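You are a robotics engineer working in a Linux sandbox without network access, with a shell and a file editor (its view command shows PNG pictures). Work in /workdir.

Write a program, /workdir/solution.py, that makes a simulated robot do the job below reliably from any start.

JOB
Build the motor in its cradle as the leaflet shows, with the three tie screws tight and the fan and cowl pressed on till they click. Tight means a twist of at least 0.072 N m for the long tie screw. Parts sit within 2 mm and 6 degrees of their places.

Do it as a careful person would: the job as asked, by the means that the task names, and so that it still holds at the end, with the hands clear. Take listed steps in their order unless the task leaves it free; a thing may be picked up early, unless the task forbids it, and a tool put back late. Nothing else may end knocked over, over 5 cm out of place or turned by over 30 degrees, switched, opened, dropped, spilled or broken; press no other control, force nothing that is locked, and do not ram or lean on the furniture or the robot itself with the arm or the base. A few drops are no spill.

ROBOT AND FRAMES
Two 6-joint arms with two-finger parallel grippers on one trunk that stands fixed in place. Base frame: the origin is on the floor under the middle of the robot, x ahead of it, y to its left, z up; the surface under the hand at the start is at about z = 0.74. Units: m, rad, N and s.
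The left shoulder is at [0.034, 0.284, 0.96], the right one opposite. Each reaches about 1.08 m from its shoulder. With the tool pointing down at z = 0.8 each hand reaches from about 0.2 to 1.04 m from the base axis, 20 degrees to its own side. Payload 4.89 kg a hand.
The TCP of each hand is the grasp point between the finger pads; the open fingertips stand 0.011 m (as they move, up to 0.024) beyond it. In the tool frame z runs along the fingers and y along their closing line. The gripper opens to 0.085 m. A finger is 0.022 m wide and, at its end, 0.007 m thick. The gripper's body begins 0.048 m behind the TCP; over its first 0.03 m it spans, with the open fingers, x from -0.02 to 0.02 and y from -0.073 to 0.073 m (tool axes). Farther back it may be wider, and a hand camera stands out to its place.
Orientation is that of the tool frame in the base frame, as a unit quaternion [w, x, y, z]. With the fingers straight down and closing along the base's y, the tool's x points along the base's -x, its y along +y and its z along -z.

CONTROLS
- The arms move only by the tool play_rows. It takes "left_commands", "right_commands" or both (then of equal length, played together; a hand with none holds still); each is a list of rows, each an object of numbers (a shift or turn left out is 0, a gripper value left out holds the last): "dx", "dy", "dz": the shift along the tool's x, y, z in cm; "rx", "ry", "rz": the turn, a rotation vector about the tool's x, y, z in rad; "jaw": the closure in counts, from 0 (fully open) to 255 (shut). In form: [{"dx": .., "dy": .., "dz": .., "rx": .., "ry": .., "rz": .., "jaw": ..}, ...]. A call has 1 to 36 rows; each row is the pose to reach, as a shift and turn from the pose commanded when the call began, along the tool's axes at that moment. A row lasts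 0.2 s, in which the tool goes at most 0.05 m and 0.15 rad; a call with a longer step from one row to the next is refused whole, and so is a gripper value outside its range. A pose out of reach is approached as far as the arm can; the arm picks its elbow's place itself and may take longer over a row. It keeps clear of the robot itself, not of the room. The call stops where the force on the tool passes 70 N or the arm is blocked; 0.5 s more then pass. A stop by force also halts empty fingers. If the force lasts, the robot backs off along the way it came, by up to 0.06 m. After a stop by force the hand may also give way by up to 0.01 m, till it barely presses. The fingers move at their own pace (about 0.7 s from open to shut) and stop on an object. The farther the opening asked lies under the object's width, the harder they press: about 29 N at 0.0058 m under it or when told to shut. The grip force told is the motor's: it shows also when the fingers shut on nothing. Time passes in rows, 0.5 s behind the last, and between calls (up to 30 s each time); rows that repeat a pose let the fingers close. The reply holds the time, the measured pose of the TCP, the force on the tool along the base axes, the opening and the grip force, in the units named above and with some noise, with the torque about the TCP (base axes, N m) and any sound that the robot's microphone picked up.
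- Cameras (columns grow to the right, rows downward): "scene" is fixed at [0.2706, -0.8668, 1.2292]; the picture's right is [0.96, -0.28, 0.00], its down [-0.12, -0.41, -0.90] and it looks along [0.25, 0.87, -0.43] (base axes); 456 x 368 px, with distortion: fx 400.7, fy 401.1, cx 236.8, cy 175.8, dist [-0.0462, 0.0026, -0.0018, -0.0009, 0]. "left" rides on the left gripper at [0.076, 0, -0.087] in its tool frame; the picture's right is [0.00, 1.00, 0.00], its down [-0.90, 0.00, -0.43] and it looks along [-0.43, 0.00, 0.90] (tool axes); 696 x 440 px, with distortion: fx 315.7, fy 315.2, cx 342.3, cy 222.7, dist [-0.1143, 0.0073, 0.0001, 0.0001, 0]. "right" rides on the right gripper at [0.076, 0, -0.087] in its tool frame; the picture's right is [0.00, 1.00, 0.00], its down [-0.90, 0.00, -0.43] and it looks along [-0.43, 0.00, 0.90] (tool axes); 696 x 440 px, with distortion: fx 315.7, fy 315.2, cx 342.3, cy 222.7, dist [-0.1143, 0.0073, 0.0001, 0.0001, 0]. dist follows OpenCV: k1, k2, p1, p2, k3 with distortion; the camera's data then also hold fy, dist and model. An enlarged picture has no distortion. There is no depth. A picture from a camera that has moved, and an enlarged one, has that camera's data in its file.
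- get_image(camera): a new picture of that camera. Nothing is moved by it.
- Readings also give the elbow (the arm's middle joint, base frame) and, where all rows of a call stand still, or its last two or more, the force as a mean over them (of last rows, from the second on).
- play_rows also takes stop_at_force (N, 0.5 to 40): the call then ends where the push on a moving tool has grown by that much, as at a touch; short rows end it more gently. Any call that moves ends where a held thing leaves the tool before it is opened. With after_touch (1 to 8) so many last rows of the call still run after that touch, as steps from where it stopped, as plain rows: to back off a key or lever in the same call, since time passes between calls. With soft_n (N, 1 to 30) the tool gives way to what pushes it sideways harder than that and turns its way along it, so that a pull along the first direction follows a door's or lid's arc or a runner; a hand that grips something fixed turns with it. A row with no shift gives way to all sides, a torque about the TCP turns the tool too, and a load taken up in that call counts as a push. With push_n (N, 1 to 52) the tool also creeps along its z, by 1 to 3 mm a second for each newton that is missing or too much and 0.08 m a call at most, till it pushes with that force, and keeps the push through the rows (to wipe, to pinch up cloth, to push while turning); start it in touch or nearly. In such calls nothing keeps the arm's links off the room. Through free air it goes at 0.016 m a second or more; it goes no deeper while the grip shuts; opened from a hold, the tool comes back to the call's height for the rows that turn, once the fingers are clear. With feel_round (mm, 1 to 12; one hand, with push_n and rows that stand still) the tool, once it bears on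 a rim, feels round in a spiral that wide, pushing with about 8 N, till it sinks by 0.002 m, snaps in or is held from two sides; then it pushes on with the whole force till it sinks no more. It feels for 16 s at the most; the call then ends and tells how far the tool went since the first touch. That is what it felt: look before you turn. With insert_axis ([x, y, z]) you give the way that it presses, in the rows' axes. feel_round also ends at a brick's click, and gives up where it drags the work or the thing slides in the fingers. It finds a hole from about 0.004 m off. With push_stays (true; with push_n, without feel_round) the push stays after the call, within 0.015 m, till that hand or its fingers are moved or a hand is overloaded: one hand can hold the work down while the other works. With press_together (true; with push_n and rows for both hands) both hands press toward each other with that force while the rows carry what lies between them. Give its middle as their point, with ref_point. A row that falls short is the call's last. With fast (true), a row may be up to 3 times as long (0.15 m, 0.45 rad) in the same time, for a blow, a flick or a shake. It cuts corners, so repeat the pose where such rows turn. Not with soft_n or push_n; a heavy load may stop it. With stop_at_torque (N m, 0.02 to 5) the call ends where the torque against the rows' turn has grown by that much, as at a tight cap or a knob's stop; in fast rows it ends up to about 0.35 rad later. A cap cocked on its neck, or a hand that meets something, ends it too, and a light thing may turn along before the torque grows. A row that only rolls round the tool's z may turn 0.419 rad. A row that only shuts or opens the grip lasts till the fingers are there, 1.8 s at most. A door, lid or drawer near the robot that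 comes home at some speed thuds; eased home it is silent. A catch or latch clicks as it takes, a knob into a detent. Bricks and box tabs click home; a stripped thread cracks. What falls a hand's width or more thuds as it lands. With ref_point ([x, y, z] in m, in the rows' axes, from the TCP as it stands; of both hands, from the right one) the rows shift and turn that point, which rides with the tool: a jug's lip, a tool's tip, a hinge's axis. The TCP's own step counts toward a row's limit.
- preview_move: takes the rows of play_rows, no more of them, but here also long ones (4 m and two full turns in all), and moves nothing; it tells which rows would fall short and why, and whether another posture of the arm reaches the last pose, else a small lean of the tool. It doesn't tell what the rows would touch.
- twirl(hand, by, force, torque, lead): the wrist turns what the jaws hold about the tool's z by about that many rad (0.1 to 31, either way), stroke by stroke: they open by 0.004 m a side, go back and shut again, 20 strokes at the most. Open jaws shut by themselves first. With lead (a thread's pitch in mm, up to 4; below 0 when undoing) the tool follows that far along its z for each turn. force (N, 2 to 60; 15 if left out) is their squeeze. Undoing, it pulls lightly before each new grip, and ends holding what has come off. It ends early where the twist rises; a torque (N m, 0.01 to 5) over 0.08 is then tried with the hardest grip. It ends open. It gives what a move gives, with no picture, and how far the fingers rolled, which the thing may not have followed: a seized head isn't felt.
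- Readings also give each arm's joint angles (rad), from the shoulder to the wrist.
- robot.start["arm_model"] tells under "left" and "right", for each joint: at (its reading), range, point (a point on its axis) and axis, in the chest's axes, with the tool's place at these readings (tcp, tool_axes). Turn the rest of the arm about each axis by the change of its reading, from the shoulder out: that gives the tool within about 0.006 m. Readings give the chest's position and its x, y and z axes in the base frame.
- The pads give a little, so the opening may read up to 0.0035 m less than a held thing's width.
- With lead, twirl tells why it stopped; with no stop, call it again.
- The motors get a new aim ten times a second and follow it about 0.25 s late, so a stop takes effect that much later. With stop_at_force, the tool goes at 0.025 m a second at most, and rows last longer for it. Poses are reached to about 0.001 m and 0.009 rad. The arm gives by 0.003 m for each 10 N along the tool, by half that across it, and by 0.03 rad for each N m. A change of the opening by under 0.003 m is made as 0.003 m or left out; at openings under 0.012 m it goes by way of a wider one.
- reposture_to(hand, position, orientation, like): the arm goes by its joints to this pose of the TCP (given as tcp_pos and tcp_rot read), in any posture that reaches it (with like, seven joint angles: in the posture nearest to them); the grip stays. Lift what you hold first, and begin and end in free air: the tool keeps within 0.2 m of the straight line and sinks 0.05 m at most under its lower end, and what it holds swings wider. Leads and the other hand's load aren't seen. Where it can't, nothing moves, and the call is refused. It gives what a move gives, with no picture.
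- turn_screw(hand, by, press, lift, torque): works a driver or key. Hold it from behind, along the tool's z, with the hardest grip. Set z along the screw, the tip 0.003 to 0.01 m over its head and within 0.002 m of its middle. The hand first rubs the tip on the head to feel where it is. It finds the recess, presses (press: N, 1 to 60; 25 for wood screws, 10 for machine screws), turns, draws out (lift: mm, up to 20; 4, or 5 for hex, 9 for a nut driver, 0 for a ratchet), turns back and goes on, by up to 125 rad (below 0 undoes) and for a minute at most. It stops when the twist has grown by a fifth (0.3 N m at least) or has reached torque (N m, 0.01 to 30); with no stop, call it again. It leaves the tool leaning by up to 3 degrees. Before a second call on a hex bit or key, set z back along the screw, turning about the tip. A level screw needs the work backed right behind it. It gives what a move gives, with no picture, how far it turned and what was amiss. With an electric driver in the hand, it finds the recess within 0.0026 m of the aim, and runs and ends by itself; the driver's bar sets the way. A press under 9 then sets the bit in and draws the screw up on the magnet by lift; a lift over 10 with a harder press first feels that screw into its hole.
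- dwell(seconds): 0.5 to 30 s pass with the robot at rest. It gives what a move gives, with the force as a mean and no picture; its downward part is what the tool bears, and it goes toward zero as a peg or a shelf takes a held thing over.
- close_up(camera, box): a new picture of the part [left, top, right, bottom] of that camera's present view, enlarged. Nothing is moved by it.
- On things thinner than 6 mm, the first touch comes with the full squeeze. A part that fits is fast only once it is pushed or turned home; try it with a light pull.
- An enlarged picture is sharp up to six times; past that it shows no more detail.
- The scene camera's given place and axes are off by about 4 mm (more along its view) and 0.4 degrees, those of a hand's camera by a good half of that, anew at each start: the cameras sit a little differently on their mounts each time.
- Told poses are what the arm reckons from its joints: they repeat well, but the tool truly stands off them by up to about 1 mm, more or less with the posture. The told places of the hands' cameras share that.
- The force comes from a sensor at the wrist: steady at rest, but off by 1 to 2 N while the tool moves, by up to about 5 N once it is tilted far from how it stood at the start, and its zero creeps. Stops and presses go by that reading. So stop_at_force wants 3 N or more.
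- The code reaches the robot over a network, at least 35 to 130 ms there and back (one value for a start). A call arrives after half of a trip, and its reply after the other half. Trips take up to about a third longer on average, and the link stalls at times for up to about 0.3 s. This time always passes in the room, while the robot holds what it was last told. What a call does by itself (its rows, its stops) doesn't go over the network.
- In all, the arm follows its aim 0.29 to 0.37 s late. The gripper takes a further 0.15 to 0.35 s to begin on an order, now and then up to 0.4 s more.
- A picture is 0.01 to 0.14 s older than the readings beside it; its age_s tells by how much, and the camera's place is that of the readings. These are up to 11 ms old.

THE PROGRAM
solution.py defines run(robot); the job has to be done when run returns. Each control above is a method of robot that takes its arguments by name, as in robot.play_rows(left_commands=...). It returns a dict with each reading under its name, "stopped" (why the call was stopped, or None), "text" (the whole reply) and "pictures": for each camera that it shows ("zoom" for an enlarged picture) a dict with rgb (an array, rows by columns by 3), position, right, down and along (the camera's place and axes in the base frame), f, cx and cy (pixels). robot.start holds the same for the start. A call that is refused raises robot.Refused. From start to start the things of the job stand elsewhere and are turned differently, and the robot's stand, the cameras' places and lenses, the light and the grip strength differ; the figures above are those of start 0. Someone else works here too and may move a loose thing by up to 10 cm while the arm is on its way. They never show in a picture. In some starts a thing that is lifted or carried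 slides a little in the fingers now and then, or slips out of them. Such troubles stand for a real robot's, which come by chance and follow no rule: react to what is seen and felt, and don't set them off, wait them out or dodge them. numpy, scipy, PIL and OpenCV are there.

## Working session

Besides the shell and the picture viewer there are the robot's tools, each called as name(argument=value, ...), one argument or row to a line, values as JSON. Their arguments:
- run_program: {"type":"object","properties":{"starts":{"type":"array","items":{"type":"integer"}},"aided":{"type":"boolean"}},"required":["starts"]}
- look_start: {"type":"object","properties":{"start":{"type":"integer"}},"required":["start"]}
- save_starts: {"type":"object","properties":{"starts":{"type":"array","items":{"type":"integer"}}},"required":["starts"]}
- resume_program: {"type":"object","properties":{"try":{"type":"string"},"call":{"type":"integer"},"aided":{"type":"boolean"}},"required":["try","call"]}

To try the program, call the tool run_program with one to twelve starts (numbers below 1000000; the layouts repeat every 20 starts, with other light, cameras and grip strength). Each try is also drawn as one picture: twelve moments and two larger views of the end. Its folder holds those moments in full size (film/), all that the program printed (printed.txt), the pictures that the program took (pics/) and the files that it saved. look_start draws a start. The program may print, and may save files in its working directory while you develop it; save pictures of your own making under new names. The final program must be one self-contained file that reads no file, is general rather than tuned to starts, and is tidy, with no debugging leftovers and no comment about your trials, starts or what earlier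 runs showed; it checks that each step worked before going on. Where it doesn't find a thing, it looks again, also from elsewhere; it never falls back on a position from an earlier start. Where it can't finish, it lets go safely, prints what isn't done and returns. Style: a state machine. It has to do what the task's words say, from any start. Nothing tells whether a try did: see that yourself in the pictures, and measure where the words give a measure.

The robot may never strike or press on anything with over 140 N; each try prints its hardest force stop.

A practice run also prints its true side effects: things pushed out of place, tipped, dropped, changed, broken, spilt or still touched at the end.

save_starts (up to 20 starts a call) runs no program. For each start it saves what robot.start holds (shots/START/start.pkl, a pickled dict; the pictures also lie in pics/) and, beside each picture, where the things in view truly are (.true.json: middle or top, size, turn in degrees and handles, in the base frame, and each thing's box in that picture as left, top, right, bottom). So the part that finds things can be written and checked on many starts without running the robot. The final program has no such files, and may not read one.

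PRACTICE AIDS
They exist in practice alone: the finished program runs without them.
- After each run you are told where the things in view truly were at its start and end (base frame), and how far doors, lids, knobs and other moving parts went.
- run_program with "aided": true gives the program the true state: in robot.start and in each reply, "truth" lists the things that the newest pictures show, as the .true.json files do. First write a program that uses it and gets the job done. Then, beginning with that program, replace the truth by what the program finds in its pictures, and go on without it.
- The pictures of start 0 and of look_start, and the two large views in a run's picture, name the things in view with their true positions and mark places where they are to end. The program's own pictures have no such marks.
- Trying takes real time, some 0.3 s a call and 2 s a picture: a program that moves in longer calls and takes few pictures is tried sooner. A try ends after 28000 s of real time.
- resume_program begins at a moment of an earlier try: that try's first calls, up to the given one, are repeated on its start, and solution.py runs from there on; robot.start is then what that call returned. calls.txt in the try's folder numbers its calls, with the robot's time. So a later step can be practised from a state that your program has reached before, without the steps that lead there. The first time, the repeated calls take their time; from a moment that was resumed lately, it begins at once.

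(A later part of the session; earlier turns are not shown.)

```bash
cd /workdir; cat src/a_head.py src/d_arm.py src/e_bench.py
```

```text
"""Builds the small motor in its cradle as the leaflet shows.

The hand cameras find every part by fitting its edges.  A state machine takes
the parts in the leaflet's order; each step looks again before it grips, checks
the part in the fingers, sets it by feel and checks the result in a picture.
"""
import re
from itertools import product

import cv2
import numpy as np
from scipy.spatial.transform import Rotation

MM = 1e-3
DEG = np.pi / 180
UP = np.array([0.0, 0.0, 1.0])
DOWN = np.diag([-1.0, 1.0, -1.0])             # tool axes with the fingers straight down
TABLE = 0.74                                  # the table's height as told; calibration refines it
FINEST = 7.5 / MM                             # pixels to the metre that a picture is enlarged to at most
WORK_AREA = np.array([[0.15, -0.6], [0.76, 0.6]])     # where things are looked for
FALL_AREA = np.array([[0.26, -0.52], [0.65, 0.52]])   # where a fallen part can be picked up


# ------------------------------------------------------------------ geometry

def turn(vector):
    return Rotation.from_rotvec(vector).as_matrix()


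def turn_vector(matrix):
    return Rotation.from_matrix(matrix).as_rotvec()


def yawed(angle):
    return turn(UP * angle)


def wrap(angle, period=2 * np.pi):
    return (angle + period / 2) % period - period / 2


def unit(vector):
    return vector / np.maximum(np.linalg.norm(vector, axis=-1, keepdims=True), 1e-12)


def norm(vector):
    return float(np.linalg.norm(vector))


def within(area, points):
    return np.all((points[..., :2] > area[0]) & (points[..., :2] < area[1]), axis=-1)


class Pose:
    """A place p and axes R."""

    def __init__(self, p=(0, 0, 0), R=None):
        self.p = np.array(p, float)
        self.R = np.eye(3) if R is None else np.array(R, float)

    def __mul__(self, other):
        return Pose(self.at(other.p), self.R @ other.R)

    def inverse(self):
        return Pose(-self.R.T @ self.p, self.R.T)

    def at(self, points):
        return np.asarray(points, float) @ self.R.T + self.p

    def local(self, points):
        return (np.asarray(points, float) - self.p) @ self.R

    def moved(self, shift):
        return Pose(self.p + shift, self.R)

    def raised(self, height):
        return self.moved(UP * height)

    @property
    def yaw(self):
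        return float(np.arctan2(self.R[1, 0], self.R[0, 0]))

    @property
    def tilt(self):
        return float(np.arccos(np.clip(self.R[2, 2], -1, 1)))


def swing(start, end):
    """The shortest turn from one direction to another."""
    axis = np.cross(start, end)
    return turn(unit(axis) * np.arctan2(norm(axis), start @ end))


def swung(pose, pivot, axis):
    """The pose, swung about a point of its own till its z runs along an axis."""
    axes = swing(pose.R[:, 2], axis) @ pose.R
    return Pose(pose.at(pivot) - axes @ pivot, axes)


def arch(heights):
    """The lowest curve over the heights that bends only downward."""
    places = np.arange(len(heights))
    return np.max([np.interp(places, [a, b], heights[[a, b]], 0, 0) for a in places for b in places[a:]], axis=0)


# ----------------------------------------------------------------------- arm

def tool(position, yaw=0.0, pitch=0.0):
    """A tool pose with the fingers down, turned by yaw and leaned forward by pitch."""
    return Pose(position, yawed(yaw) @ turn([0, -pitch, 0]) @ DOWN)


def fingertips(point, opening, yaw, pitch=0.0):
    """The tool pose that has the middle between its fingertips at a point."""
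    return tool(point, yaw, pitch) * Pose(-UP * fingertip_reach(opening))


def heading(pose):
    """The yaw of a tool pose."""
    return float(np.arctan2(-pose.R[0, 1], pose.R[1, 1]))


def jaw_count(opening):
    return float(np.interp(opening / MM, [0, 10.4, 18.4, 28.4, 38.4, 52.4, 65.3, 85.2],
                           [255, 225, 200, 170, 140, 100, 60, 0]))


class Arm:
    """One arm with its hand and camera, moved by absolute poses."""

    def __init__(self, robot, side):
        self.robot, self.side, self.sign = robot, side, 1 if side == "left" else -1
        self.clicks = 0                                            # how many it has heard
        self.take(robot.start)
        self.aim = self.pose
        self.lens = robot.start["pictures"][side]
        self.seat = self.pose.inverse() * View(self.lens).told     # the camera as told, in the tool frame
        self.mount = Pose()                                        # what calibration adds to that
        self.table, self.tint = TABLE, None                        # the table as this arm and camera find it
        self.middles = []                                          # how far aside the camera has seen held parts

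    def take(self, reply):
        w, x, y, z = reply[self.side + "_tcp_rot"]
        self.pose = Pose(reply[self.side + "_tcp_pos"], Rotation.from_quat([x, y, z, w]).as_matrix())
        self.opening, self.squeeze = reply[self.side + "_gripper_width"], reply[self.side + "_finger_force"]
        self.stopped = reply["stopped"] or ("out of reach" if "out of reach" in reply["text"] else None)
        self.clicks += bool(re.search("heard:.*(snap|click)", reply["text"]))

    def mirrored(self, place):
        """The upright hand's pose at a place that is given for the left arm."""
        return tool(np.multiply(place, [1, self.sign, 1]))

    def commands(self, poses, jaw=None, winding=False):
        """Rows for the poses; with winding, their turns go on past the half turn."""
        rows, vector = [], np.zeros(3)
        for pose in poses:
            step, last = self.aim.inverse() * pose, vector
            vector = turn_vector(step.R)
            if winding and norm(vector - last) > np.pi:
                vector -= 2 * np.pi * unit(vector)
            values = np.r_[step.p * 100, vector].round(5).tolist()
            rows.append(dict(zip(("dx", "dy", "dz", "rx", "ry", "rz"), values)))
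            if jaw is not None:
                rows[-1]["jaw"] = round(jaw)
        return {self.side + "_commands": rows}

    def reaches(self, *goals):
        poses = []
        for start, goal in zip((self.aim, *goals), goals):
            poses += self.line(start, goal, 1.0)[::-8][::-1]
        return "would fall short" not in self.robot.preview_move(**self.commands(poses, winding=True))["text"]

    def play(self, poses, jaw=None, **options):
        """Goes through poses, one a row.  Returns whether the call ran to its end."""
        for first in range(0, len(poses), 36):
            start, batch = self.aim, poses[first:first + 36]
            self.take(self.robot.play_rows(**self.commands(batch, jaw), **options))
            self.aim = batch[-1]
            if self.stopped:
                way = unit(self.aim.p - start.p)
                on_line = Pose(start.p + way * (way @ (self.pose.p - start.p)), self.aim.R)
                self.aim = on_line if "row's line" in self.stopped else self.pose
                return False
        return True

    def line(self, start, end, step):
        """Poses from start to end; the yaw changes without passing the half turn."""
        first, last = heading(start), heading(end)
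        lean = yawed(-first) @ start.R
        leaning = turn_vector(yawed(-last) @ end.R @ lean.T)
        count = int(np.ceil(max(norm(end.p - start.p) / step, (abs(last - first) + norm(leaning)) / 0.14, 1)))
        return [Pose(start.p + (end.p - start.p) * t, yawed(first + (last - first) * t) @ turn(leaning * t) @ lean)
                for t in np.arange(1, count + 1) / count]

    def move(self, *goals, step=0.035, jaw=None, **options):
        """Goes through free air along straight lines."""
        poses = []
        for goal in goals:
            poses += self.line(poses[-1] if poses else self.aim, goal, step)
        arrived = self.play(poses + poses[-1:], jaw, **options)
        off = self.aim.inverse() * self.pose
        if arrived and norm(off.p) < 2 * MM and norm(turn_vector(off.R)) < 0.02:
            self.aim = self.aim * Pose(off.p * 0.2, turn(turn_vector(off.R) * 0.2))
        return arrived and norm(off.p) < 5 * MM

    def settle(self, goal, point=(0, 0, 0), within=0.75 * MM):
        """Nudges the aim till a point of the tool stands over where the goal pose has it."""
        for _ in range(3):
            miss = (goal.at(point) - self.pose.at(point)) * [1, 1, 0]
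            if norm(miss) > within:
                self.play([self.aim.moved(0.7 * miss)] * 2)

    def grip(self, opening):
        self.play([self.aim], jaw_count(opening))

    def rest(self, seconds=0.5):
        self.take(self.robot.dwell(seconds=seconds))

    def turn_screw(self, **options):
        """Works the driver for one call.  Returns how far it turned."""
        reply = self.robot.turn_screw(hand=self.side, **options)
        self.take(reply)
        self.aim = self.pose
        return abs(reply["turned"])

    def overview(self):
        view = self.picture([0, 0, *self.lens["rgb"].shape[1::-1]])
        view.tint = view.table_colour()
        return view

    def picture(self, box):
        reply = self.robot.close_up(camera=self.side, box=[int(value) for value in box])
        view = View(reply["pictures"]["zoom"], self.mount, self.tint)
        if self.tint is None:
            view.tint = self.tint = view.table_colour()
        view.blockers = [(fingers(self.opening), self.pose)]
        return view

    def look(self, points, margin=6 * MM):
        """An enlarged picture of the place where the points are."""
        local = (self.pose * self.seat * self.mount).local(np.atleast_2d(points))
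        depth = np.maximum(local[:, 2:], 0.03)
        flat = local[:, :2] / depth
        squared = np.minimum(np.sum(flat ** 2, 1, keepdims=True), 2)
        k1, k2 = self.lens["dist"][:2]
        uv = flat * (1 + k1 * squared + k2 * squared ** 2) * self.lens["f"] + [self.lens["cx"], self.lens["cy"]]
        pad = margin / depth * self.lens["f"]
        low, high = (uv - pad).min(0), (uv + pad).max(0)
        size = np.array(self.lens["rgb"].shape[1::-1])
        half = size / 2 * np.clip(max(*(high - low) / size, self.lens["f"] / depth.mean() / FINEST), 1 / 6, 1)
        middle = np.clip((low + high) / 2, half, size - half)
        return self.picture([*(middle - half), *(middle + half)])

    def viewpoint(self, target, distance, yaw, slant, pitch=0.0):
        """The tool pose whose camera sees the target from that far, along a ray slanted forward."""
        pose = tool(target, yaw, pitch)
        ray = yawed(yaw) @ [np.sin(slant), 0, -np.cos(slant)]
        return pose.moved(-ray * distance - pose.R @ self.seat.p)

# --------------------------------------------------------------------- bench

COUNTS = {CRADLE: 1, FLANGE: 1, BEARING: 2, STATOR: 1, ROTOR: 1, SHIELD: 1, SCREW: 3, DRIVER: 1, SEAL: 1, FAN: 1,
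          COWL: 1}


class Thing:
    """A shape at a pose.  One that waits stands upright on the table or in its stand."""

    def __init__(self, shape, pose, waits=True, worth=0.0, seen=None):
        self.shape, self.pose, self.waits = shape, pose, waits
        self.worth, self.seen = worth, seen           # how well it showed; to which arm, at which camera pose

    def stand(self):
        return standing(self.shape, self.pose) if self.waits else []

    def overlaps(self, other):
        return norm((self.pose.p - other.pose.p)[:2]) < 0.8 * (self.shape.radius + other.shape.radius)


def underside(opening):
    """Points on the lowest faces of the gripper, its camera and the wrist, in the tool frame."""
    half, tip = opening / 2 / MM, fingertip_reach(opening) / MM
    faces = [(-11, 11, half, half + 7, tip), *((-11, 11, half, half + 14, tip - back) for back in (6, 17, 28)),
             (-20, 20, half, half + 31, tip - 40), (-20, 20, 0, half / 2 + 52, tip - 56), (-20, 20, 0, 73, tip - 70),
             (-55, 100, 0, 20, -80), (-38, 38, 0, 38, -95), (-110, 110, 0, 110, -185)]
    points = [(x, side * y, z) for x0, x1, y0, y1, z in faces for side in (-1, 1)
              for x in np.linspace(x0, x1, 9) for y in np.linspace(y0, y1, 5)]
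    return np.array(points) * MM


class Bench:
    """What is known to be on the table: waiting things, their stands, and the motor as far as it is built."""

    def __init__(self):
        self.loose, self.built, self.stands = [], [], []

    def having(self, shape):
        return [thing for thing in self.loose if thing.shape is shape]

    def missing(self):
        known = [thing.shape for thing in self.loose + self.built]
        return [shape for shape, count in COUNTS.items() if known.count(shape) < count]

    def topmost(self, shape):
        return [thing for thing in self.stands + self.built if thing.shape is shape][-1]

    def solids(self, but=None):
        things = [thing for thing in self.loose + self.built + self.stands if thing is not but]
        return [(thing.shape, thing.pose) for thing in things] + sum((thing.stand() for thing in self.loose), [])

    def forget(self, thing):
        self.loose = [other for other in self.loose if other is not thing]
        self.built = [other for other in self.built if other is not thing]

    def take(self, thing):
        """Notes that a thing has left its place, and that its stand stays."""
        self.forget(thing)
        for stand in (Thing(*solid) for solid in thing.stand()):
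            if not any(stand.overlaps(other) for other in self.stands):
                self.stands.append(stand)

    def learn(self, arm, view, shapes):
        """Takes in the things of these shapes that an arm's view shows; the best fit explains a place."""
        seen = []
        for shape in shapes:
            for fit in sightings(view, shape, arm.table, COUNTS[shape] + 3):
                cover, apart = apartness(view, shape, fit.pose)
                worth = fit.score * cover * (cover * min(apart + 0.2, 0.85) if shape is SCREW else apart)
                if fit.score > 0.42 and worth > 0.3:
                    seen.append(Thing(shape, fit.pose, worth=worth, seen=(arm, view.told)))
        kept = []
        for thing in sorted(self.loose + seen, key=lambda thing: -thing.worth):
            alike = sum(other.shape is thing.shape for other in kept + self.built)
            if alike < COUNTS[thing.shape] and not any(thing.overlaps(other) for other in kept + self.built):
                kept.append(thing)
        self.loose = kept

    def correct(self):
        """Moves the waiting things to where the cameras would have seen them, had they been calibrated."""
        for thing in self.loose:
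            (arm, told), top = thing.seen, UP * thing.shape.height
            camera = told * arm.mount
            ray = camera.R @ told.local(thing.pose.at(top))
            thing.pose.p = camera.p + ray * (arm.table + thing.shape.sunk + top[2] - camera.p[2]) / ray[2] - top

    def riddles(self, view, table):
        """How much each pixel shows something on the table that no known thing explains; from 1 on it counts."""
        uv = view.pixels()
        strange = view.strangeness(uv) / 1.4
        _, labels = cv2.connectedComponents(np.uint8(strange > 1))
        beyond = np.unique(labels[~within(WORK_AREA, view.on_level(uv, table))])
        return strange * ~np.isin(labels, beyond) * ~view.covered(self.solids() + view.blockers, 6)

    def floor(self, points, table):
        """How high the table or the known things are under the points."""
        posts = self.posts()
        beside = gaps(points.reshape(-1, 3), posts)[0]
        return np.where(beside < 0, posts[:, -1], table).max(1).reshape(points.shape[:-1])

    def landing(self, view, pixel, table):
        """Where the ray through a pixel first meets a known thing or the table."""
        points = np.array([view.on_level(pixel, level) for level in table + np.arange(160, -1, -2) * MM])
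        return points[np.argmax(points[:, 2] < self.floor(points, table) + 1 * MM)]

    def posts(self, but=None):
        """All solids as upright prisms with round corners: x, y, yaw, two half widths, rounding and top."""
        rows = []
        for shape, pose in self.solids(but) + [(FAR_SIDE, Pose(UP * TABLE))]:
            for x, y, _, outer, _, top in shape.tubes:
                rows.append([*pose.at([x, y, 0])[:2], 0, 0, 0, outer, pose.p[2] + top])
            for low, high, axes in shape.boxes:
                box = pose * Pose(axes @ (low + high) / 2, axes)
                rows.append([*box.p[:2], box.yaw, *(high - low)[:2] / 2, 0, pose.p[2] + high[2]])
        return np.array(rows).reshape(-1, 7)


def gaps(points, posts):
    """How far each point is beside and above each post."""
    x, y, yaw, length, width, rounding, top = posts.T
    offset = (points[:, :1] - x + 1j * (points[:, 1:2] - y)) * np.exp(-1j * yaw)
    along, across = np.abs(offset.real) - length, np.abs(offset.imag) - width
    beside = np.hypot(np.maximum(along, 0), np.maximum(across, 0)) + np.minimum(np.maximum(along, across), 0)
    return beside - rounding, points[:, 2:] - top


def clearance(points, posts):
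    return float(np.maximum(*gaps(points, posts)).min(initial=1.0))
```

```bash
cd /workdir; python3 dev/sl.py 041_start9 | tail -60; tail -30 runs/041_start9/log.txt | cut -c1-400
```

```text
[survey 0] [calibrate 10]
[choose flange 39] [sight 40] m001 cradle .86 [locate 43] m002 flange .76 m003 flange .71 [grip 47] [carry 51] m004 flange .69 m005 flange .69 [insert 53] #55 (454.3 24.9 70.2) w32.8 STOP T:flange (455 25 43) y-90 t0 [check 57] m006 flange .73
[choose bearing 60] [sight 62] m007 flange .79 [locate 65] m008 bearing .90 m009 bearing .06 d(3.9 -2.4 0.0) !! the bearing isn't where it was; trying again [search 69]
[choose bearing 73] !! the bearing lies where no hand can take it; trying again [search 80]
[choose bearing 84] !! the bearing lies where no hand can take it; trying again [search 92] change m010 [208] exam m011 0.51 at (270.1 392.9 4.2) tilt 0 truth off [-1  0  0] t0 y-73 #104 (292.4 396.8 167.9) w85.2 right hand out of reach, approached as far as the arm can: row 3 (row 3: the arm would meet the other arm; short by 0.01 m and 0.017 rad) #105 (401.8 447.0 340.2) w85.2 left hand out of reach, approached as far as the arm can: row 6 (row 6: the arm would meet the other arm; short by 0.033 m and 0.0 rad) change m012 [176920, 2889, 1087] #124 (401.8 446.9 340.2) w85.2 left hand out of reach, approached as far as the arm can: row 2 (row 2: the arm would meet the other arm; short by 0.034 m and 0.122 rad) exam m013 0.48 at (300.1 106.7 -5.8) tilt 92 truth off [  29 -286  -10] t0 y-73 #138 (401.8 446.9 340.2) w85.2 left hand out of reach, approached as far as the arm can: row 2 (row 2: the arm would meet the other arm; short by 0.033 m and 0.122 rad) exam m014 0.47 at (438.1 85.0 46.5) tilt 45 truth off [  30 -297   43] t0 y-52 exam m015 0.11 at (586.2 135.6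 61.5) tilt 61 truth off [ 178 -246   57] t0 y-52
[choose bearing 152] #168 (292.4 397.3 167.8) w85.2 right hand out of reach, approached as far as the arm can: row 2 (row 2: the arm would meet the other arm; short by 0.035 m and 0.052 rad) !! the bearing lies where no hand can take it; trying again [search 183] #184 (292.4 397.2 167.8) w85.2 right hand out of reach, approached as far as the arm can: row 1 (row 1: the arm would meet the other arm; short by 0.02 m and 0.0 rad) #185 (292.4 397.2 167.8) w85.2 right hand out of reach, approached as far as the arm can: row 2 (row 2: the arm would meet the other arm; short by 0.035 m and 0.052 rad) #186 (403.0 447.4 339.7) w85.2 left hand out of reach, approached as far as the arm can: row 6 (row 6: the arm would meet the other arm; short by 0.032 m and 0.0 rad) change m016 [175401, 2835, 1052] #205 (403.0 447.3 339.7) w85.2 left hand out of reach, approached as far as the arm can: row 2 (row 2: the arm would meet the other arm; short by 0.035 m and 0.122 rad) exam m017 0.53 at (290.2 104.7 3.3) tilt 90 truth off [  19 -288   -1] t0 y-73
[choose bearing 206] #222 (292.4 397.3 167.8) w85.2 right hand out of reach, approached as far as the arm can: row 2 (row 2: the arm would meet the other arm; short by 0.035 m and 0.052 rad) [give_up 237] !! Stopped: the bearing lies where no hand can take it. Not done: bearing, stator, rotor, bearing, end shield, tie screw, tie screw, tie screw, seal, fan, cowl #238 (292.3 397.3 168.8) w85.2 right hand out of reach, approached as far as the arm can: row 1 (row 1: the arm would meet the other arm; short by 0.019 m and 0.0 rad) #239 (292.3 397.3 168.8) w85.2 right hand out of reach, approached as far as the arm can: row 2 (row 2: the arm would meet the other arm; short by 0.035 m and 0.052 rad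) !! calls 239 t 268.2 todo ['bearing', 'stator', 'rotor', 'bearing', 'end shield', 'tie screw', 'tie screw', 'tie screw', 'seal', 'fan', 'cowl']
  preview left hand would fall short: row 1, 2 (row 1: the arm would meet the other arm; short by 0.378 m and 0.541 rad; no clear posture reaches the last pose from here)
  #214 t261 l play_rows n8  -> (380.4 580.0 380.0) h-0.0 lean(0.3 0.0) F[0.3, 0.0, -0.1] M[0.03, 0.03, 0.02] w85.2 g0 
  preview right hand would fall short: row 1, 2, 3 (row 1: the arm would meet the other arm; short by 0.1 m and 0.541 rad; another posture of the arm reaches the last pose)
  preview right hand would fall short: row 1, 2, 3 (row 1: the arm would meet the other arm; short by 0.128 m and 0.698 rad; another posture of the arm reaches the last pose)
  preview right hand would fall short: row 1, 2, 3 (row 1: the arm would meet the other arm; short by 0.115 m and 0.628 rad; another posture of the arm reaches the last pose)
  preview right hand would fall short: row 1, 2, 3 (row 1: the arm would meet the other arm; short by 0.139 m and 0.768 rad; another posture of the arm reaches the last pose)
  preview right hand would fall short: row 1, 2, 3 (row 1: the arm would meet the other arm; short by 0.128 m and 0.698 rad; another posture of the arm reaches the last pose)
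  preview right hand would fall short: row 1, 2, 3 (row 1: the arm would meet the other arm; short by 0.15 m and 0.838 rad; another posture of the arm reaches the last pose)
  preview right hand would fall short: row 1, 2, 3 (row 1: the arm would meet the other arm; short by 0.149 m and 0.838 rad; no clear posture reaches the last pose from here; it does with the tool turned by [-0
  #222 t263 r play_rows n32  -> (292.4 397.3 167.8) h-99.2 lean(-0.1 -0.1) F[-0.8, 0.3, 0.5] M[-0.02, -0.13, -0.01] w85.2 g0 right hand out of reach, approached as far as the arm can: row 2 (row 2: the arm would meet the other arm; short by 0.035 m and 0.052 rad)
  preview left hand would fall short: row 1, 2, 3 (row 1: the arm would meet the other arm; short by 0.027 m and 0.07 rad; no clear posture reaches the last pose from here)
  preview left hand would fall short: row 1, 2, 3 (row 1: the arm would meet the other arm; short by 0.058 m and 0.175 rad; no clear posture reaches the last pose from here)
  preview left hand would fall short: row 1, 2, 3 (row 1: the arm would meet the other arm; short by 0.058 m and 0.175 rad; no clear posture reaches the last pose from here; it does with the tool turned by [0.3
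  preview left hand would fall short: row 1, 2, 3 (row 1: the arm would meet the other arm; short by 0.082 m and 0.244 rad; no clear posture reaches the last pose from here)
  preview left hand would fall short: row 1, 2, 3 (row 1: the arm would meet the other arm; short by 0.085 m and 0.244 rad; no clear posture reaches the last pose from here; it does with the tool turned by [0.1
  preview left hand would fall short: row 1, 2, 3 (row 1: the arm would meet the other arm; short by 0.12 m and 0.367 rad; no clear posture reaches the last pose from here)
  preview left hand would fall short: row 1, 2, 3 (row 1: the arm would meet the other arm; short by 0.13 m and 0.384 rad; no clear posture reaches the last pose from here; it does with the tool turned by [-0.0
  #230 t265 l play_rows n4  -> (380.4 579.9 380.0) h-0.0 lean(0.3 0.0) F[0.2, 0.0, -0.1] M[0.03, 0.02, 0.01] w85.2 g0 
  preview right hand would fall short: row 1, 2, 3, 4 (row 1: the arm would meet the other arm; short by 0.091 m and 0.977 rad; another posture of the arm reaches the last pose)
  preview right hand would fall short: row 1, 2, 3, 4, 5 (row 1: the arm would meet the other arm; short by 0.012 m and 0.122 rad; another posture of the arm reaches the last pose)
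  preview right hand would fall short: row 1, 2, 3, 4, 5 (row 1: the arm would meet the other arm; short by 0.012 m and 0.122 rad; another posture of the arm reaches the last pose)
  preview right hand would fall short: row 1, 2, 3, 4, 5 (row 1: the arm would meet the other arm; short by 0.023 m and 0.244 rad; another posture of the arm reaches the last pose)
  preview right hand would fall short: row 1, 2, 3, 4, 5 (row 1: the arm would meet the other arm; short by 0.023 m and 0.244 rad; another posture of the arm reaches the last pose)
  preview right hand would fall short: row 1, 2, 3, 4, 5 (row 1: the arm would meet the other arm; short by 0.033 m and 0.367 rad; another posture of the arm reaches the last pose)
  preview right hand would fall short: row 1, 2, 3, 4, 5 (row 1: the arm would meet the other arm; short by 0.034 m and 0.367 rad; another posture of the arm reaches the last pose)
== give_up bearing  (call 237, t 265)
!! Stopped: the bearing lies where no hand can take it. Not done: bearing, stator, rotor, bearing, end shield, tie screw, tie screw, tie screw, seal, fan, cowl
  #238 t267 r play_rows n5  -> (292.3 397.3 168.8) h-99.2 lean(-0.1 -0.1) F[-0.6, 0.0, 0.4] M[0.01, -0.09, 0.0] w85.2 g0 right hand out of reach, approached as far as the arm can: row 1 (row 1: the arm would meet the other arm; short by 0.019 m and 0.0 rad)
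  #239 t268 r play_rows n32  -> (292.3 397.3 168.8) h-99.2 lean(-0.1 -0.1) F[-0.6, -0.2, 0.6] M[0.04, -0.09, 0.0] w85.2 g0 right hand out of reach, approached as far as the arm can: row 2 (row 2: the arm would meet the other arm; short by 0.035 m and 0.052 rad)
!! calls 239 t 268.2 todo ['bearing', 'stator', 'rotor', 'bearing', 'end shield', 'tie screw', 'tie screw', 'tie screw', 'seal', 'fan', 'cowl']
```

```bash
cd /workdir; grep -n "" runs/041_start9/log.txt | sed -n '/== choose bearing/,$p' | head -120 | cut -c1-330
```

```text
58:== choose bearing  (call 60, t 130)
59:  preview left hand would fall short: row 2 (row 2: the arm would meet the robot's body; short by 0.056 m and 0.0 rad; no clear posture reaches the last pose from here; it does with the tool turned by [-0.262, 
60:  preview every row is in reach
61:== sight bearing  (call 62, t 130)
62:  #63 t133 l play_rows n6  -> (474.0 25.1 211.6) h-0.3 lean(0.1 -0.0) F[-0.1, 0.2, -0.4] M[-0.02, -0.02, -0.01] w85.2 g0 
63:   fit m007 flange score 0.79 at (454.2 24.1 31.8) yaw -0.1 tilt (-0.1 0.0) moved [-0.23 -0.21 -0.04] dyaw 0.0 measure
64:== locate bearing  (call 65, t 133)
65:  #66 t138 l play_rows n14  -> (329.7 351.4 108.6) h0.2 lean(-12.1 -0.0) F[0.3, -0.6, 0.3] M[0.09, 0.05, -0.01] w40.0 g0 
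66:   fit m008 bearing score 0.90 at (308.2 352.0 1.0) yaw -0.0 tilt (0.0 -0.0) moved [ 0.24  0.16 -0.03] dyaw -0.0 measure
67:     truth bearing (271 393 4) yaw -73.0 tilt 0
68:  #68 t140 l play_rows n5  -> (317.0 351.7 46.8) h0.2 lean(-12.1 -0.0) F[0.4, -0.2, 0.5] M[0.03, 0.06, 0.0] w40.0 g0 
69:   fit m009 bearing score 0.06 at (312.1 349.6 1.1) yaw -0.0 tilt (0.0 -0.0) moved [ 3.91 -2.43  0.03] dyaw -0.0 measure
70:!! the bearing isn't where it was; trying again
71:== search bearing  (call 69, t 140)
72:  #70 t142 l play_rows n5  -> (317.0 351.7 107.1) h0.2 lean(-12.0 -0.0) F[0.4, -0.5, 0.3] M[0.08, 0.06, -0.02] w40.0 g0 
73:  #71 t145 l play_rows n9  -> (317.5 351.8 287.8) h0.1 lean(-0.1 0.2) F[0.3, 0.0, -0.2] M[0.01, 0.04, 0.0] w85.2 g0 
74:== choose bearing  (call 73, t 145)
75:  preview left hand would fall short: row 2 (row 2: the arm would meet the robot's body; short by 0.118 m and 0.0 rad; another posture of the arm reaches the last pose)
76:  preview left hand would fall short: row 2 (row 2: the arm would meet the robot's body; short by 0.029 m and 0.0 rad; no clear posture reaches the last pose from here; it does with the tool turned by [-0.175, 
77:  preview left hand would fall short: row 1, 2 (row 1: the arm would meet the robot's body; short by 0.022 m and 0.052 rad; no clear posture reaches the last pose from here; it does with the tool turned by [-0.
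78:  #77 t151 l play_rows n11  -> (380.1 579.3 380.7) h0.1 lean(-0.0 0.2) F[0.1, -0.1, -0.1] M[0.03, 0.01, 0.01] w85.2 g0 
79:  preview right hand would fall short: row 1, 2 (row 1: the arm would meet the other arm; short by 0.127 m and 0.0 rad; no clear posture reaches the last pose from here)
80:  preview right hand would fall short: row 2 (row 2: the arm would meet the other arm; short by 0.145 m and 0.0 rad; no clear posture reaches the last pose from here; it does with the tool turned by [0.367, 0.3
81:  preview right hand would fall short: row 1, 2 (row 1: the arm would meet the other arm; short by 0.156 m and 0.035 rad; no clear posture reaches the last pose from here)
82:!! the bearing lies where no hand can take it; trying again
83:== search bearing  (call 80, t 151)
84:  #81 t153 r play_rows n5  -> (380.2 -579.6 440.6) h-0.0 lean(0.2 -0.1) F[-0.7, -0.2, 0.2] M[0.04, -0.09, 0.0] w85.2 g0 
85:  #82 t160 r play_rows n32  -> (281.9 393.2 287.6) h-0.0 lean(0.1 0.0) F[-0.4, -0.3, 0.3] M[0.04, -0.06, 0.0] w85.2 g0 
86:== choose bearing  (call 84, t 160)
87:  #85 t170 r play_rows n32  -> (380.1 -579.7 380.6) h-0.0 lean(0.2 0.0) F[-0.6, -0.2, 0.2] M[0.06, -0.08, 0.01] w85.2 g0 
88:  preview left hand would fall short: row 2 (row 2: the arm would meet the robot's body; short by 0.121 m and 0.0 rad; another posture of the arm reaches the last pose)
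89:  preview left hand would fall short: row 2 (row 2: the arm would meet the robot's body; short by 0.03 m and 0.0 rad; no clear posture reaches the last pose from here; it does with the tool turned by [-0.175, 0
90:  preview left hand would fall short: row 1, 2 (row 1: the arm would meet the robot's body; short by 0.085 m and 0.07 rad; no clear posture reaches the last pose from here; it does with the tool turned by [-0.1
91:  #89 t172 l play_rows n4  -> (380.0 579.3 380.7) h0.1 lean(-0.0 0.2) F[0.7, 0.0, 0.1] M[0.02, 0.08, 0.01] w85.2 g0 
92:  preview right hand would fall short: row 1, 2 (row 1: the arm would meet the other arm; short by 0.127 m and 0.0 rad; no clear posture reaches the last pose from here)
93:  preview right hand would fall short: row 2 (row 2: the arm would meet the other arm; short by 0.146 m and 0.0 rad; no clear posture reaches the last pose from here; it does with the tool turned by [0.367, 0.3
94:  preview right hand would fall short: row 1, 2 (row 1: the arm would meet the other arm; short by 0.156 m and 0.035 rad; no clear posture reaches the last pose from here)
95:!! the bearing lies where no hand can take it; trying again
96:== search bearing  (call 92, t 172)
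97:  #93 t174 r play_rows n5  -> (379.9 -579.6 439.9) h-0.0 lean(0.2 0.0) F[-0.4, -0.1, 0.1] M[0.04, -0.04, 0.0] w85.2 g0 
98:  #94 t182 r play_rows n32  -> (280.8 392.7 287.3) h-0.0 lean(0.1 0.0) F[-0.5, -0.3, 0.5] M[0.07, -0.08, 0.0] w85.2 g0 
99:   change m010 [208]
100:  preview right hand would fall short: row 2 (row 2: the arm would meet the other arm; short by 0.105 m and 0.873 rad; no clear posture reaches the last pose from here)
101:  preview right hand would fall short: row 2 (row 2: the arm would meet the other arm; short by 0.092 m and 0.75 rad; another posture of the arm reaches the last pose)
102:  preview right hand would fall short: row 1, 2 (row 1: the arm would meet the other arm; short by 0.011 m and 0.14 rad; no clear posture reaches the last pose from here)
103:  preview every row is in reach
104:  #102 t193 r play_rows n17  -> (287.6 454.4 155.5) h-105.0 lean(-0.0 -0.2) F[-0.2, -0.8, 0.9] M[0.13, -0.05, 0.0] w85.2 g0 
105:   exam m011 0.51 at (270.1 392.9 4.2) tilt 0 truth off [-1  0  0] t0 y-73
106:  #104 t198 r play_rows n34  -> (292.4 396.8 167.9) h-99.2 lean(-0.1 0.1) F[0.0, -0.2, 0.3] M[0.03, 0.0, -0.02] w85.2 g0 right hand out of reach, approached as far as the arm can: row 3 (row 3: the arm would meet the other arm; short by 0.01 m and 0.017 rad)
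107:  #105 t200 l play_rows n20  -> (401.8 447.0 340.2) h0.1 lean(-0.0 0.2) F[0.3, 0.5, 0.3] M[-0.06, 0.07, 0.01] w85.2 g0 left hand out of reach, approached as far as the arm can: row 6 (row 6: the arm would meet the other arm; short by 0.033 m and 0.0 rad)
108:   change m012 [176920, 2889, 1087]
109:  preview left hand would fall short: row 1, 2 (row 1: the arm would meet the other arm; short by 0.038 m and 0.14 rad; no clear posture reaches the last pose from here)
110:  preview left hand would fall short: row 1, 2 (row 1: the arm would meet the other arm; short by 0.049 m and 0.14 rad; no clear posture reaches the last pose from here)
111:  preview left hand would fall short: row 1, 2 (row 1: the arm would meet the other arm; short by 0.141 m and 0.803 rad; no clear posture reaches the last pose from here; it does with the tool turned by [-0.14,
112:  preview left hand would fall short: row 1, 2 (row 1: the arm would meet the other arm; short by 0.186 m and 0.768 rad; no clear posture reaches the last pose from here)
113:  preview left hand would fall short: row 1, 2 (row 1: the arm would meet the other arm; short by 0.033 m and 0.14 rad; no clear posture reaches the last pose from here)
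114:  preview left hand would fall short: row 1, 2 (row 1: the arm would meet the other arm; short by 0.05 m and 0.14 rad; no clear posture reaches the last pose from here)
115:  preview left hand would fall short: row 1, 2 (row 1: the arm would meet the other arm; short by 0.115 m and 0.803 rad; no clear posture reaches the last pose from here)
116:  preview left hand would fall short: row 1, 2 (row 1: the arm would meet the other arm; short by 0.19 m and 0.768 rad; no clear posture reaches the last pose from here)
117:  preview left hand would fall short: row 1, 2 (row 1: the arm would meet the other arm; short by 0.027 m and 0.14 rad; no clear posture reaches the last pose from here)
118:  preview left hand would fall short: row 1, 2 (row 1: the arm would meet the other arm; short by 0.054 m and 0.14 rad; no clear posture reaches the last pose from here)
119:  preview left hand would fall short: row 1, 2 (row 1: the arm would meet the other arm; short by 0.083 m and 0.785 rad; no clear posture reaches the last pose from here)
120:  preview left hand would fall short: row 1, 2 (row 1: the arm would meet the other arm; short by 0.203 m and 0.768 rad; another posture of the arm reaches the last pose)
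121:  #124 t206 l play_rows n13  -> (401.8 446.9 340.2) h0.1 lean(-0.0 0.2) F[0.2, 0.6, 0.0] M[-0.07, 0.04, 0.01] w85.2 g0 left hand out of reach, approached as far as the arm can: row 2 (row 2: the arm would meet the other arm; short by 0.034 m and 0.122 rad)
122:   exam m013 0.48 at (300.1 106.7 -5.8) tilt 92 truth off [  29 -286  -10] t0 y-73
123:  preview left hand would fall short: row 1, 2 (row 1: the arm would meet the other arm; short by 0.036 m and 0.14 rad; no clear posture reaches the last pose from here)
124:  preview left hand would fall short: row 1, 2 (row 1: the arm would meet the other arm; short by 0.049 m and 0.14 rad; no clear posture reaches the last pose from here; it does with the tool turned by [0.175, 
125:  preview left hand would fall short: row 1, 2 (row 1: the arm would meet the other arm; short by 0.141 m and 0.803 rad; no clear posture reaches the last pose from here; it does with the tool turned by [0.14, 
126:  preview left hand would fall short: row 1, 2 (row 1: the arm would meet the other arm; short by 0.19 m and 0.768 rad; no clear posture reaches the last pose from here; it does with the tool turned by [-0.14, 
127:  preview left hand would fall short: row 1, 2 (row 1: the arm would meet the other arm; short by 0.03 m and 0.14 rad; no clear posture reaches the last pose from here)
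128:  preview left hand would fall short: row 1, 2 (row 1: the arm would meet the other arm; short by 0.051 m and 0.14 rad; no clear posture reaches the last pose from here; it does with the tool turned by [-0.105,
129:  preview left hand would fall short: row 1, 2 (row 1: the arm would meet the other arm; short by 0.119 m and 0.803 rad; no clear posture reaches the last pose from here; it does with the tool turned by [0.07, 
130:  preview left hand would fall short: row 1, 2 (row 1: the arm would meet the other arm; short by 0.198 m and 0.768 rad; another posture of the arm reaches the last pose)
131:  preview left hand would fall short: row 1, 2 (row 1: the arm would meet the other arm; short by 0.024 m and 0.14 rad; no clear posture reaches the last pose from here)
132:  preview left hand would fall short: row 1, 2 (row 1: the arm would meet the other arm; short by 0.055 m and 0.14 rad; another posture of the arm reaches the last pose)
133:  preview left hand would fall short: row 1, 2 (row 1: the arm would meet the other arm; short by 0.097 m and 0.803 rad; no clear posture reaches the last pose from here)
134:  preview left hand would fall short: row 1, 2 (row 1: the arm would meet the other arm; short by 0.217 m and 0.768 rad; another posture of the arm reaches the last pose)
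135:  #138 t216 l play_rows n13  -> (401.8 446.9 340.2) h0.1 lean(-0.0 0.2) F[0.0, 0.7, 0.0] M[-0.09, 0.02, 0.02] w85.2 g0 left hand out of reach, approached as far as the arm can: row 2 (row 2: the arm would meet the other arm; short by 0.033 m and 0.122 rad)
136:   exam m014 0.47 at (438.1 85.0 46.5) tilt 45 truth off [  30 -297   43] t0 y-52
137:  preview left hand would fall short: row 1, 2 (row 1: the arm would meet the other arm; short by 0.035 m and 0.14 rad; no clear posture reaches the last pose from here; it does with the tool turned by [-0.087,
138:  preview left hand would fall short: row 1, 2 (row 1: the arm would meet the other arm; short by 0.046 m and 0.14 rad; no clear posture reaches the last pose from here; it does with the tool turned by [-0.105,
139:  preview left hand would fall short: row 1, 2 (row 1: the arm would meet the other arm; short by 0.14 m and 0.803 rad; no clear posture reaches the last pose from here; it does with the tool turned by [0.07, 0
140:  preview left hand would fall short: row 1, 2 (row 1: the arm would meet the other arm; short by 0.185 m and 0.768 rad; another posture of the arm reaches the last pose)
141:  preview left hand would fall short: row 1, 2 (row 1: the arm would meet the other arm; short by 0.029 m and 0.14 rad; another posture of the arm reaches the last pose)
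142:  preview left hand would fall short: row 1, 2 (row 1: the arm would meet the other arm; short by 0.048 m and 0.14 rad; another posture of the arm reaches the last pose)
143:  preview left hand would fall short: row 1, 2 (row 1: the arm would meet the other arm; short by 0.123 m and 0.785 rad; another posture of the arm reaches the last pose)
144:  preview left hand would fall short: row 1, 2 (row 1: the arm would meet the other arm; short by 0.194 m and 0.768 rad; another posture of the arm reaches the last pose)
145:  preview left hand would fall short: row 1, 2 (row 1: the arm would meet the other arm; short by 0.023 m and 0.14 rad; no clear posture reaches the last pose from here; it does with the tool turned by [-0.087,
146:  preview left hand would fall short: row 1, 2 (row 1: the arm would meet the other arm; short by 0.052 m and 0.14 rad; another posture of the arm reaches the last pose)
147:  preview every row is in reach
148:  #151 t233 l play_rows n17  -> (590.2 270.8 374.0) h-105.0 lean(0.2 -0.3) F[-0.2, 0.7, 0.1] M[-0.08, -0.01, 0.0] w85.2 g0 
149:   exam m015 0.11 at (586.2 135.6 61.5) tilt 61 truth off [ 178 -246   57] t0 y-52
150:== choose bearing  (call 152, t 233)
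151:  preview left hand would fall short: row 1, 2, 3 (row 1: the arm would meet the other arm; short by 0.011 m and 0.052 rad; no clear posture reaches the last pose from here)
152:  preview left hand would fall short: row 1, 2, 3 (row 1: the arm would meet the other arm; short by 0.018 m and 0.087 rad; no clear posture reaches the last pose from here)
153:  preview left hand would fall short: row 1, 2, 3 (row 1: the arm would meet the other arm; short by 0.032 m and 0.157 rad; no clear posture reaches the last pose from here)
154:  preview left hand would fall short: row 1, 2, 3 (row 1: the arm would meet the other arm; short by 0.024 m and 0.105 rad; no clear posture reaches the last pose from here)
155:  preview left hand would fall short: row 1, 2, 3 (row 1: the arm would meet the other arm; short by 0.053 m and 0.262 rad; no clear posture reaches the last pose from here; it does with the tool turned by [0.4
156:  preview left hand would fall short: row 1, 2, 3 (row 1: the arm would meet the other arm; short by 0.03 m and 0.157 rad; no clear posture reaches the last pose from here)
157:  preview left hand would fall short: row 1, 2, 3 (row 1: the arm would meet the other arm; short by 0.073 m and 0.349 rad; no clear posture reaches the last pose from here)
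158:  #160 t241 l play_rows n17  -> (380.7 581.0 380.1) h-0.5 lean(-0.1 -0.1) F[0.5, -0.2, 0.0] M[0.05, 0.08, 0.01] w85.2 g0 
159:  preview right hand would fall short: row 1, 2, 3 (row 1: the arm would meet the other arm; short by 0.099 m and 0.541 rad; another posture of the arm reaches the last pose)
160:  preview right hand would fall short: row 1, 2, 3 (row 1: the arm would meet the other arm; short by 0.114 m and 0.628 rad; another posture of the arm reaches the last pose)
161:  preview right hand would fall short: row 1, 2, 3 (row 1: the arm would meet the other arm; short by 0.114 m and 0.628 rad; another posture of the arm reaches the last pose)
162:  preview right hand would fall short: row 1, 2, 3 (row 1: the arm would meet the other arm; short by 0.127 m and 0.698 rad; another posture of the arm reaches the last pose)
163:  preview right hand would fall short: row 1, 2, 3 (row 1: the arm would meet the other arm; short by 0.127 m and 0.698 rad; another posture of the arm reaches the last pose)
164:  preview right hand would fall short: row 1, 2, 3 (row 1: the arm would meet the other arm; short by 0.149 m and 0.838 rad; another posture of the arm reaches the last pose)
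165:  preview right hand would fall short: row 1, 2, 3 (row 1: the arm would meet the other arm; short by 0.148 m and 0.838 rad; another posture of the arm reaches the last pose)
166:  #168 t242 r play_rows n32  -> (292.4 397.3 167.8) h-99.2 lean(-0.1 -0.1) F[-0.4, -0.1, 0.6] M[0.03, -0.07, -0.01] w85.2 g0 right hand out of reach, approached as far as the arm can: row 2 (row 2: the arm would meet the other arm; short by 0.035 m and 0.052 rad)
167:  preview left hand would fall short: row 1, 2, 3 (row 1: the arm would meet the other arm; short by 0.026 m and 0.07 rad; no clear posture reaches the last pose from here)
168:  preview left hand would fall short: row 1, 2, 3 (row 1: the arm would meet the other arm; short by 0.057 m and 0.157 rad; no clear posture reaches the last pose from here)
169:  preview left hand would fall short: row 1, 2, 3 (row 1: the arm would meet the other arm; short by 0.058 m and 0.175 rad; no clear posture reaches the last pose from here; it does with the tool turned by [0.3
170:  preview left hand would fall short: row 1, 2, 3 (row 1: the arm would meet the other arm; short by 0.08 m and 0.227 rad; no clear posture reaches the last pose from here)
171:  preview left hand would fall short: row 1, 2, 3 (row 1: the arm would meet the other arm; short by 0.085 m and 0.244 rad; no clear posture reaches the last pose from here; it does with the tool turned by [0.3
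172:  preview left hand would fall short: row 1, 2, 3 (row 1: the arm would meet the other arm; short by 0.116 m and 0.349 rad; no clear posture reaches the last pose from here)
173:  preview left hand would fall short: row 1, 2, 3 (row 1: the arm would meet the other arm; short by 0.129 m and 0.384 rad; no clear posture reaches the last pose from here; it does with the tool turned by [-0.
174:  #176 t245 l play_rows n4  -> (380.7 580.9 380.1) h0.0 lean(-0.1 -0.1) F[0.4, 0.1, 0.1] M[0.01, 0.06, 0.01] w85.2 g0 
175:  preview right hand would fall short: row 1, 2, 3, 4 (row 1: the arm would meet the other arm; short by 0.09 m and 0.977 rad; another posture of the arm reaches the last pose)
176:  preview right hand would fall short: row 1, 2, 3, 4, 5 (row 1: the arm would meet the other arm; short by 0.012 m and 0.122 rad; another posture of the arm reaches the last pose)
177:  preview right hand would fall short: row 1, 2, 3, 4, 5 (row 1: the arm would meet the other arm; short by 0.012 m and 0.122 rad; another posture of the arm reaches the last pose)
```

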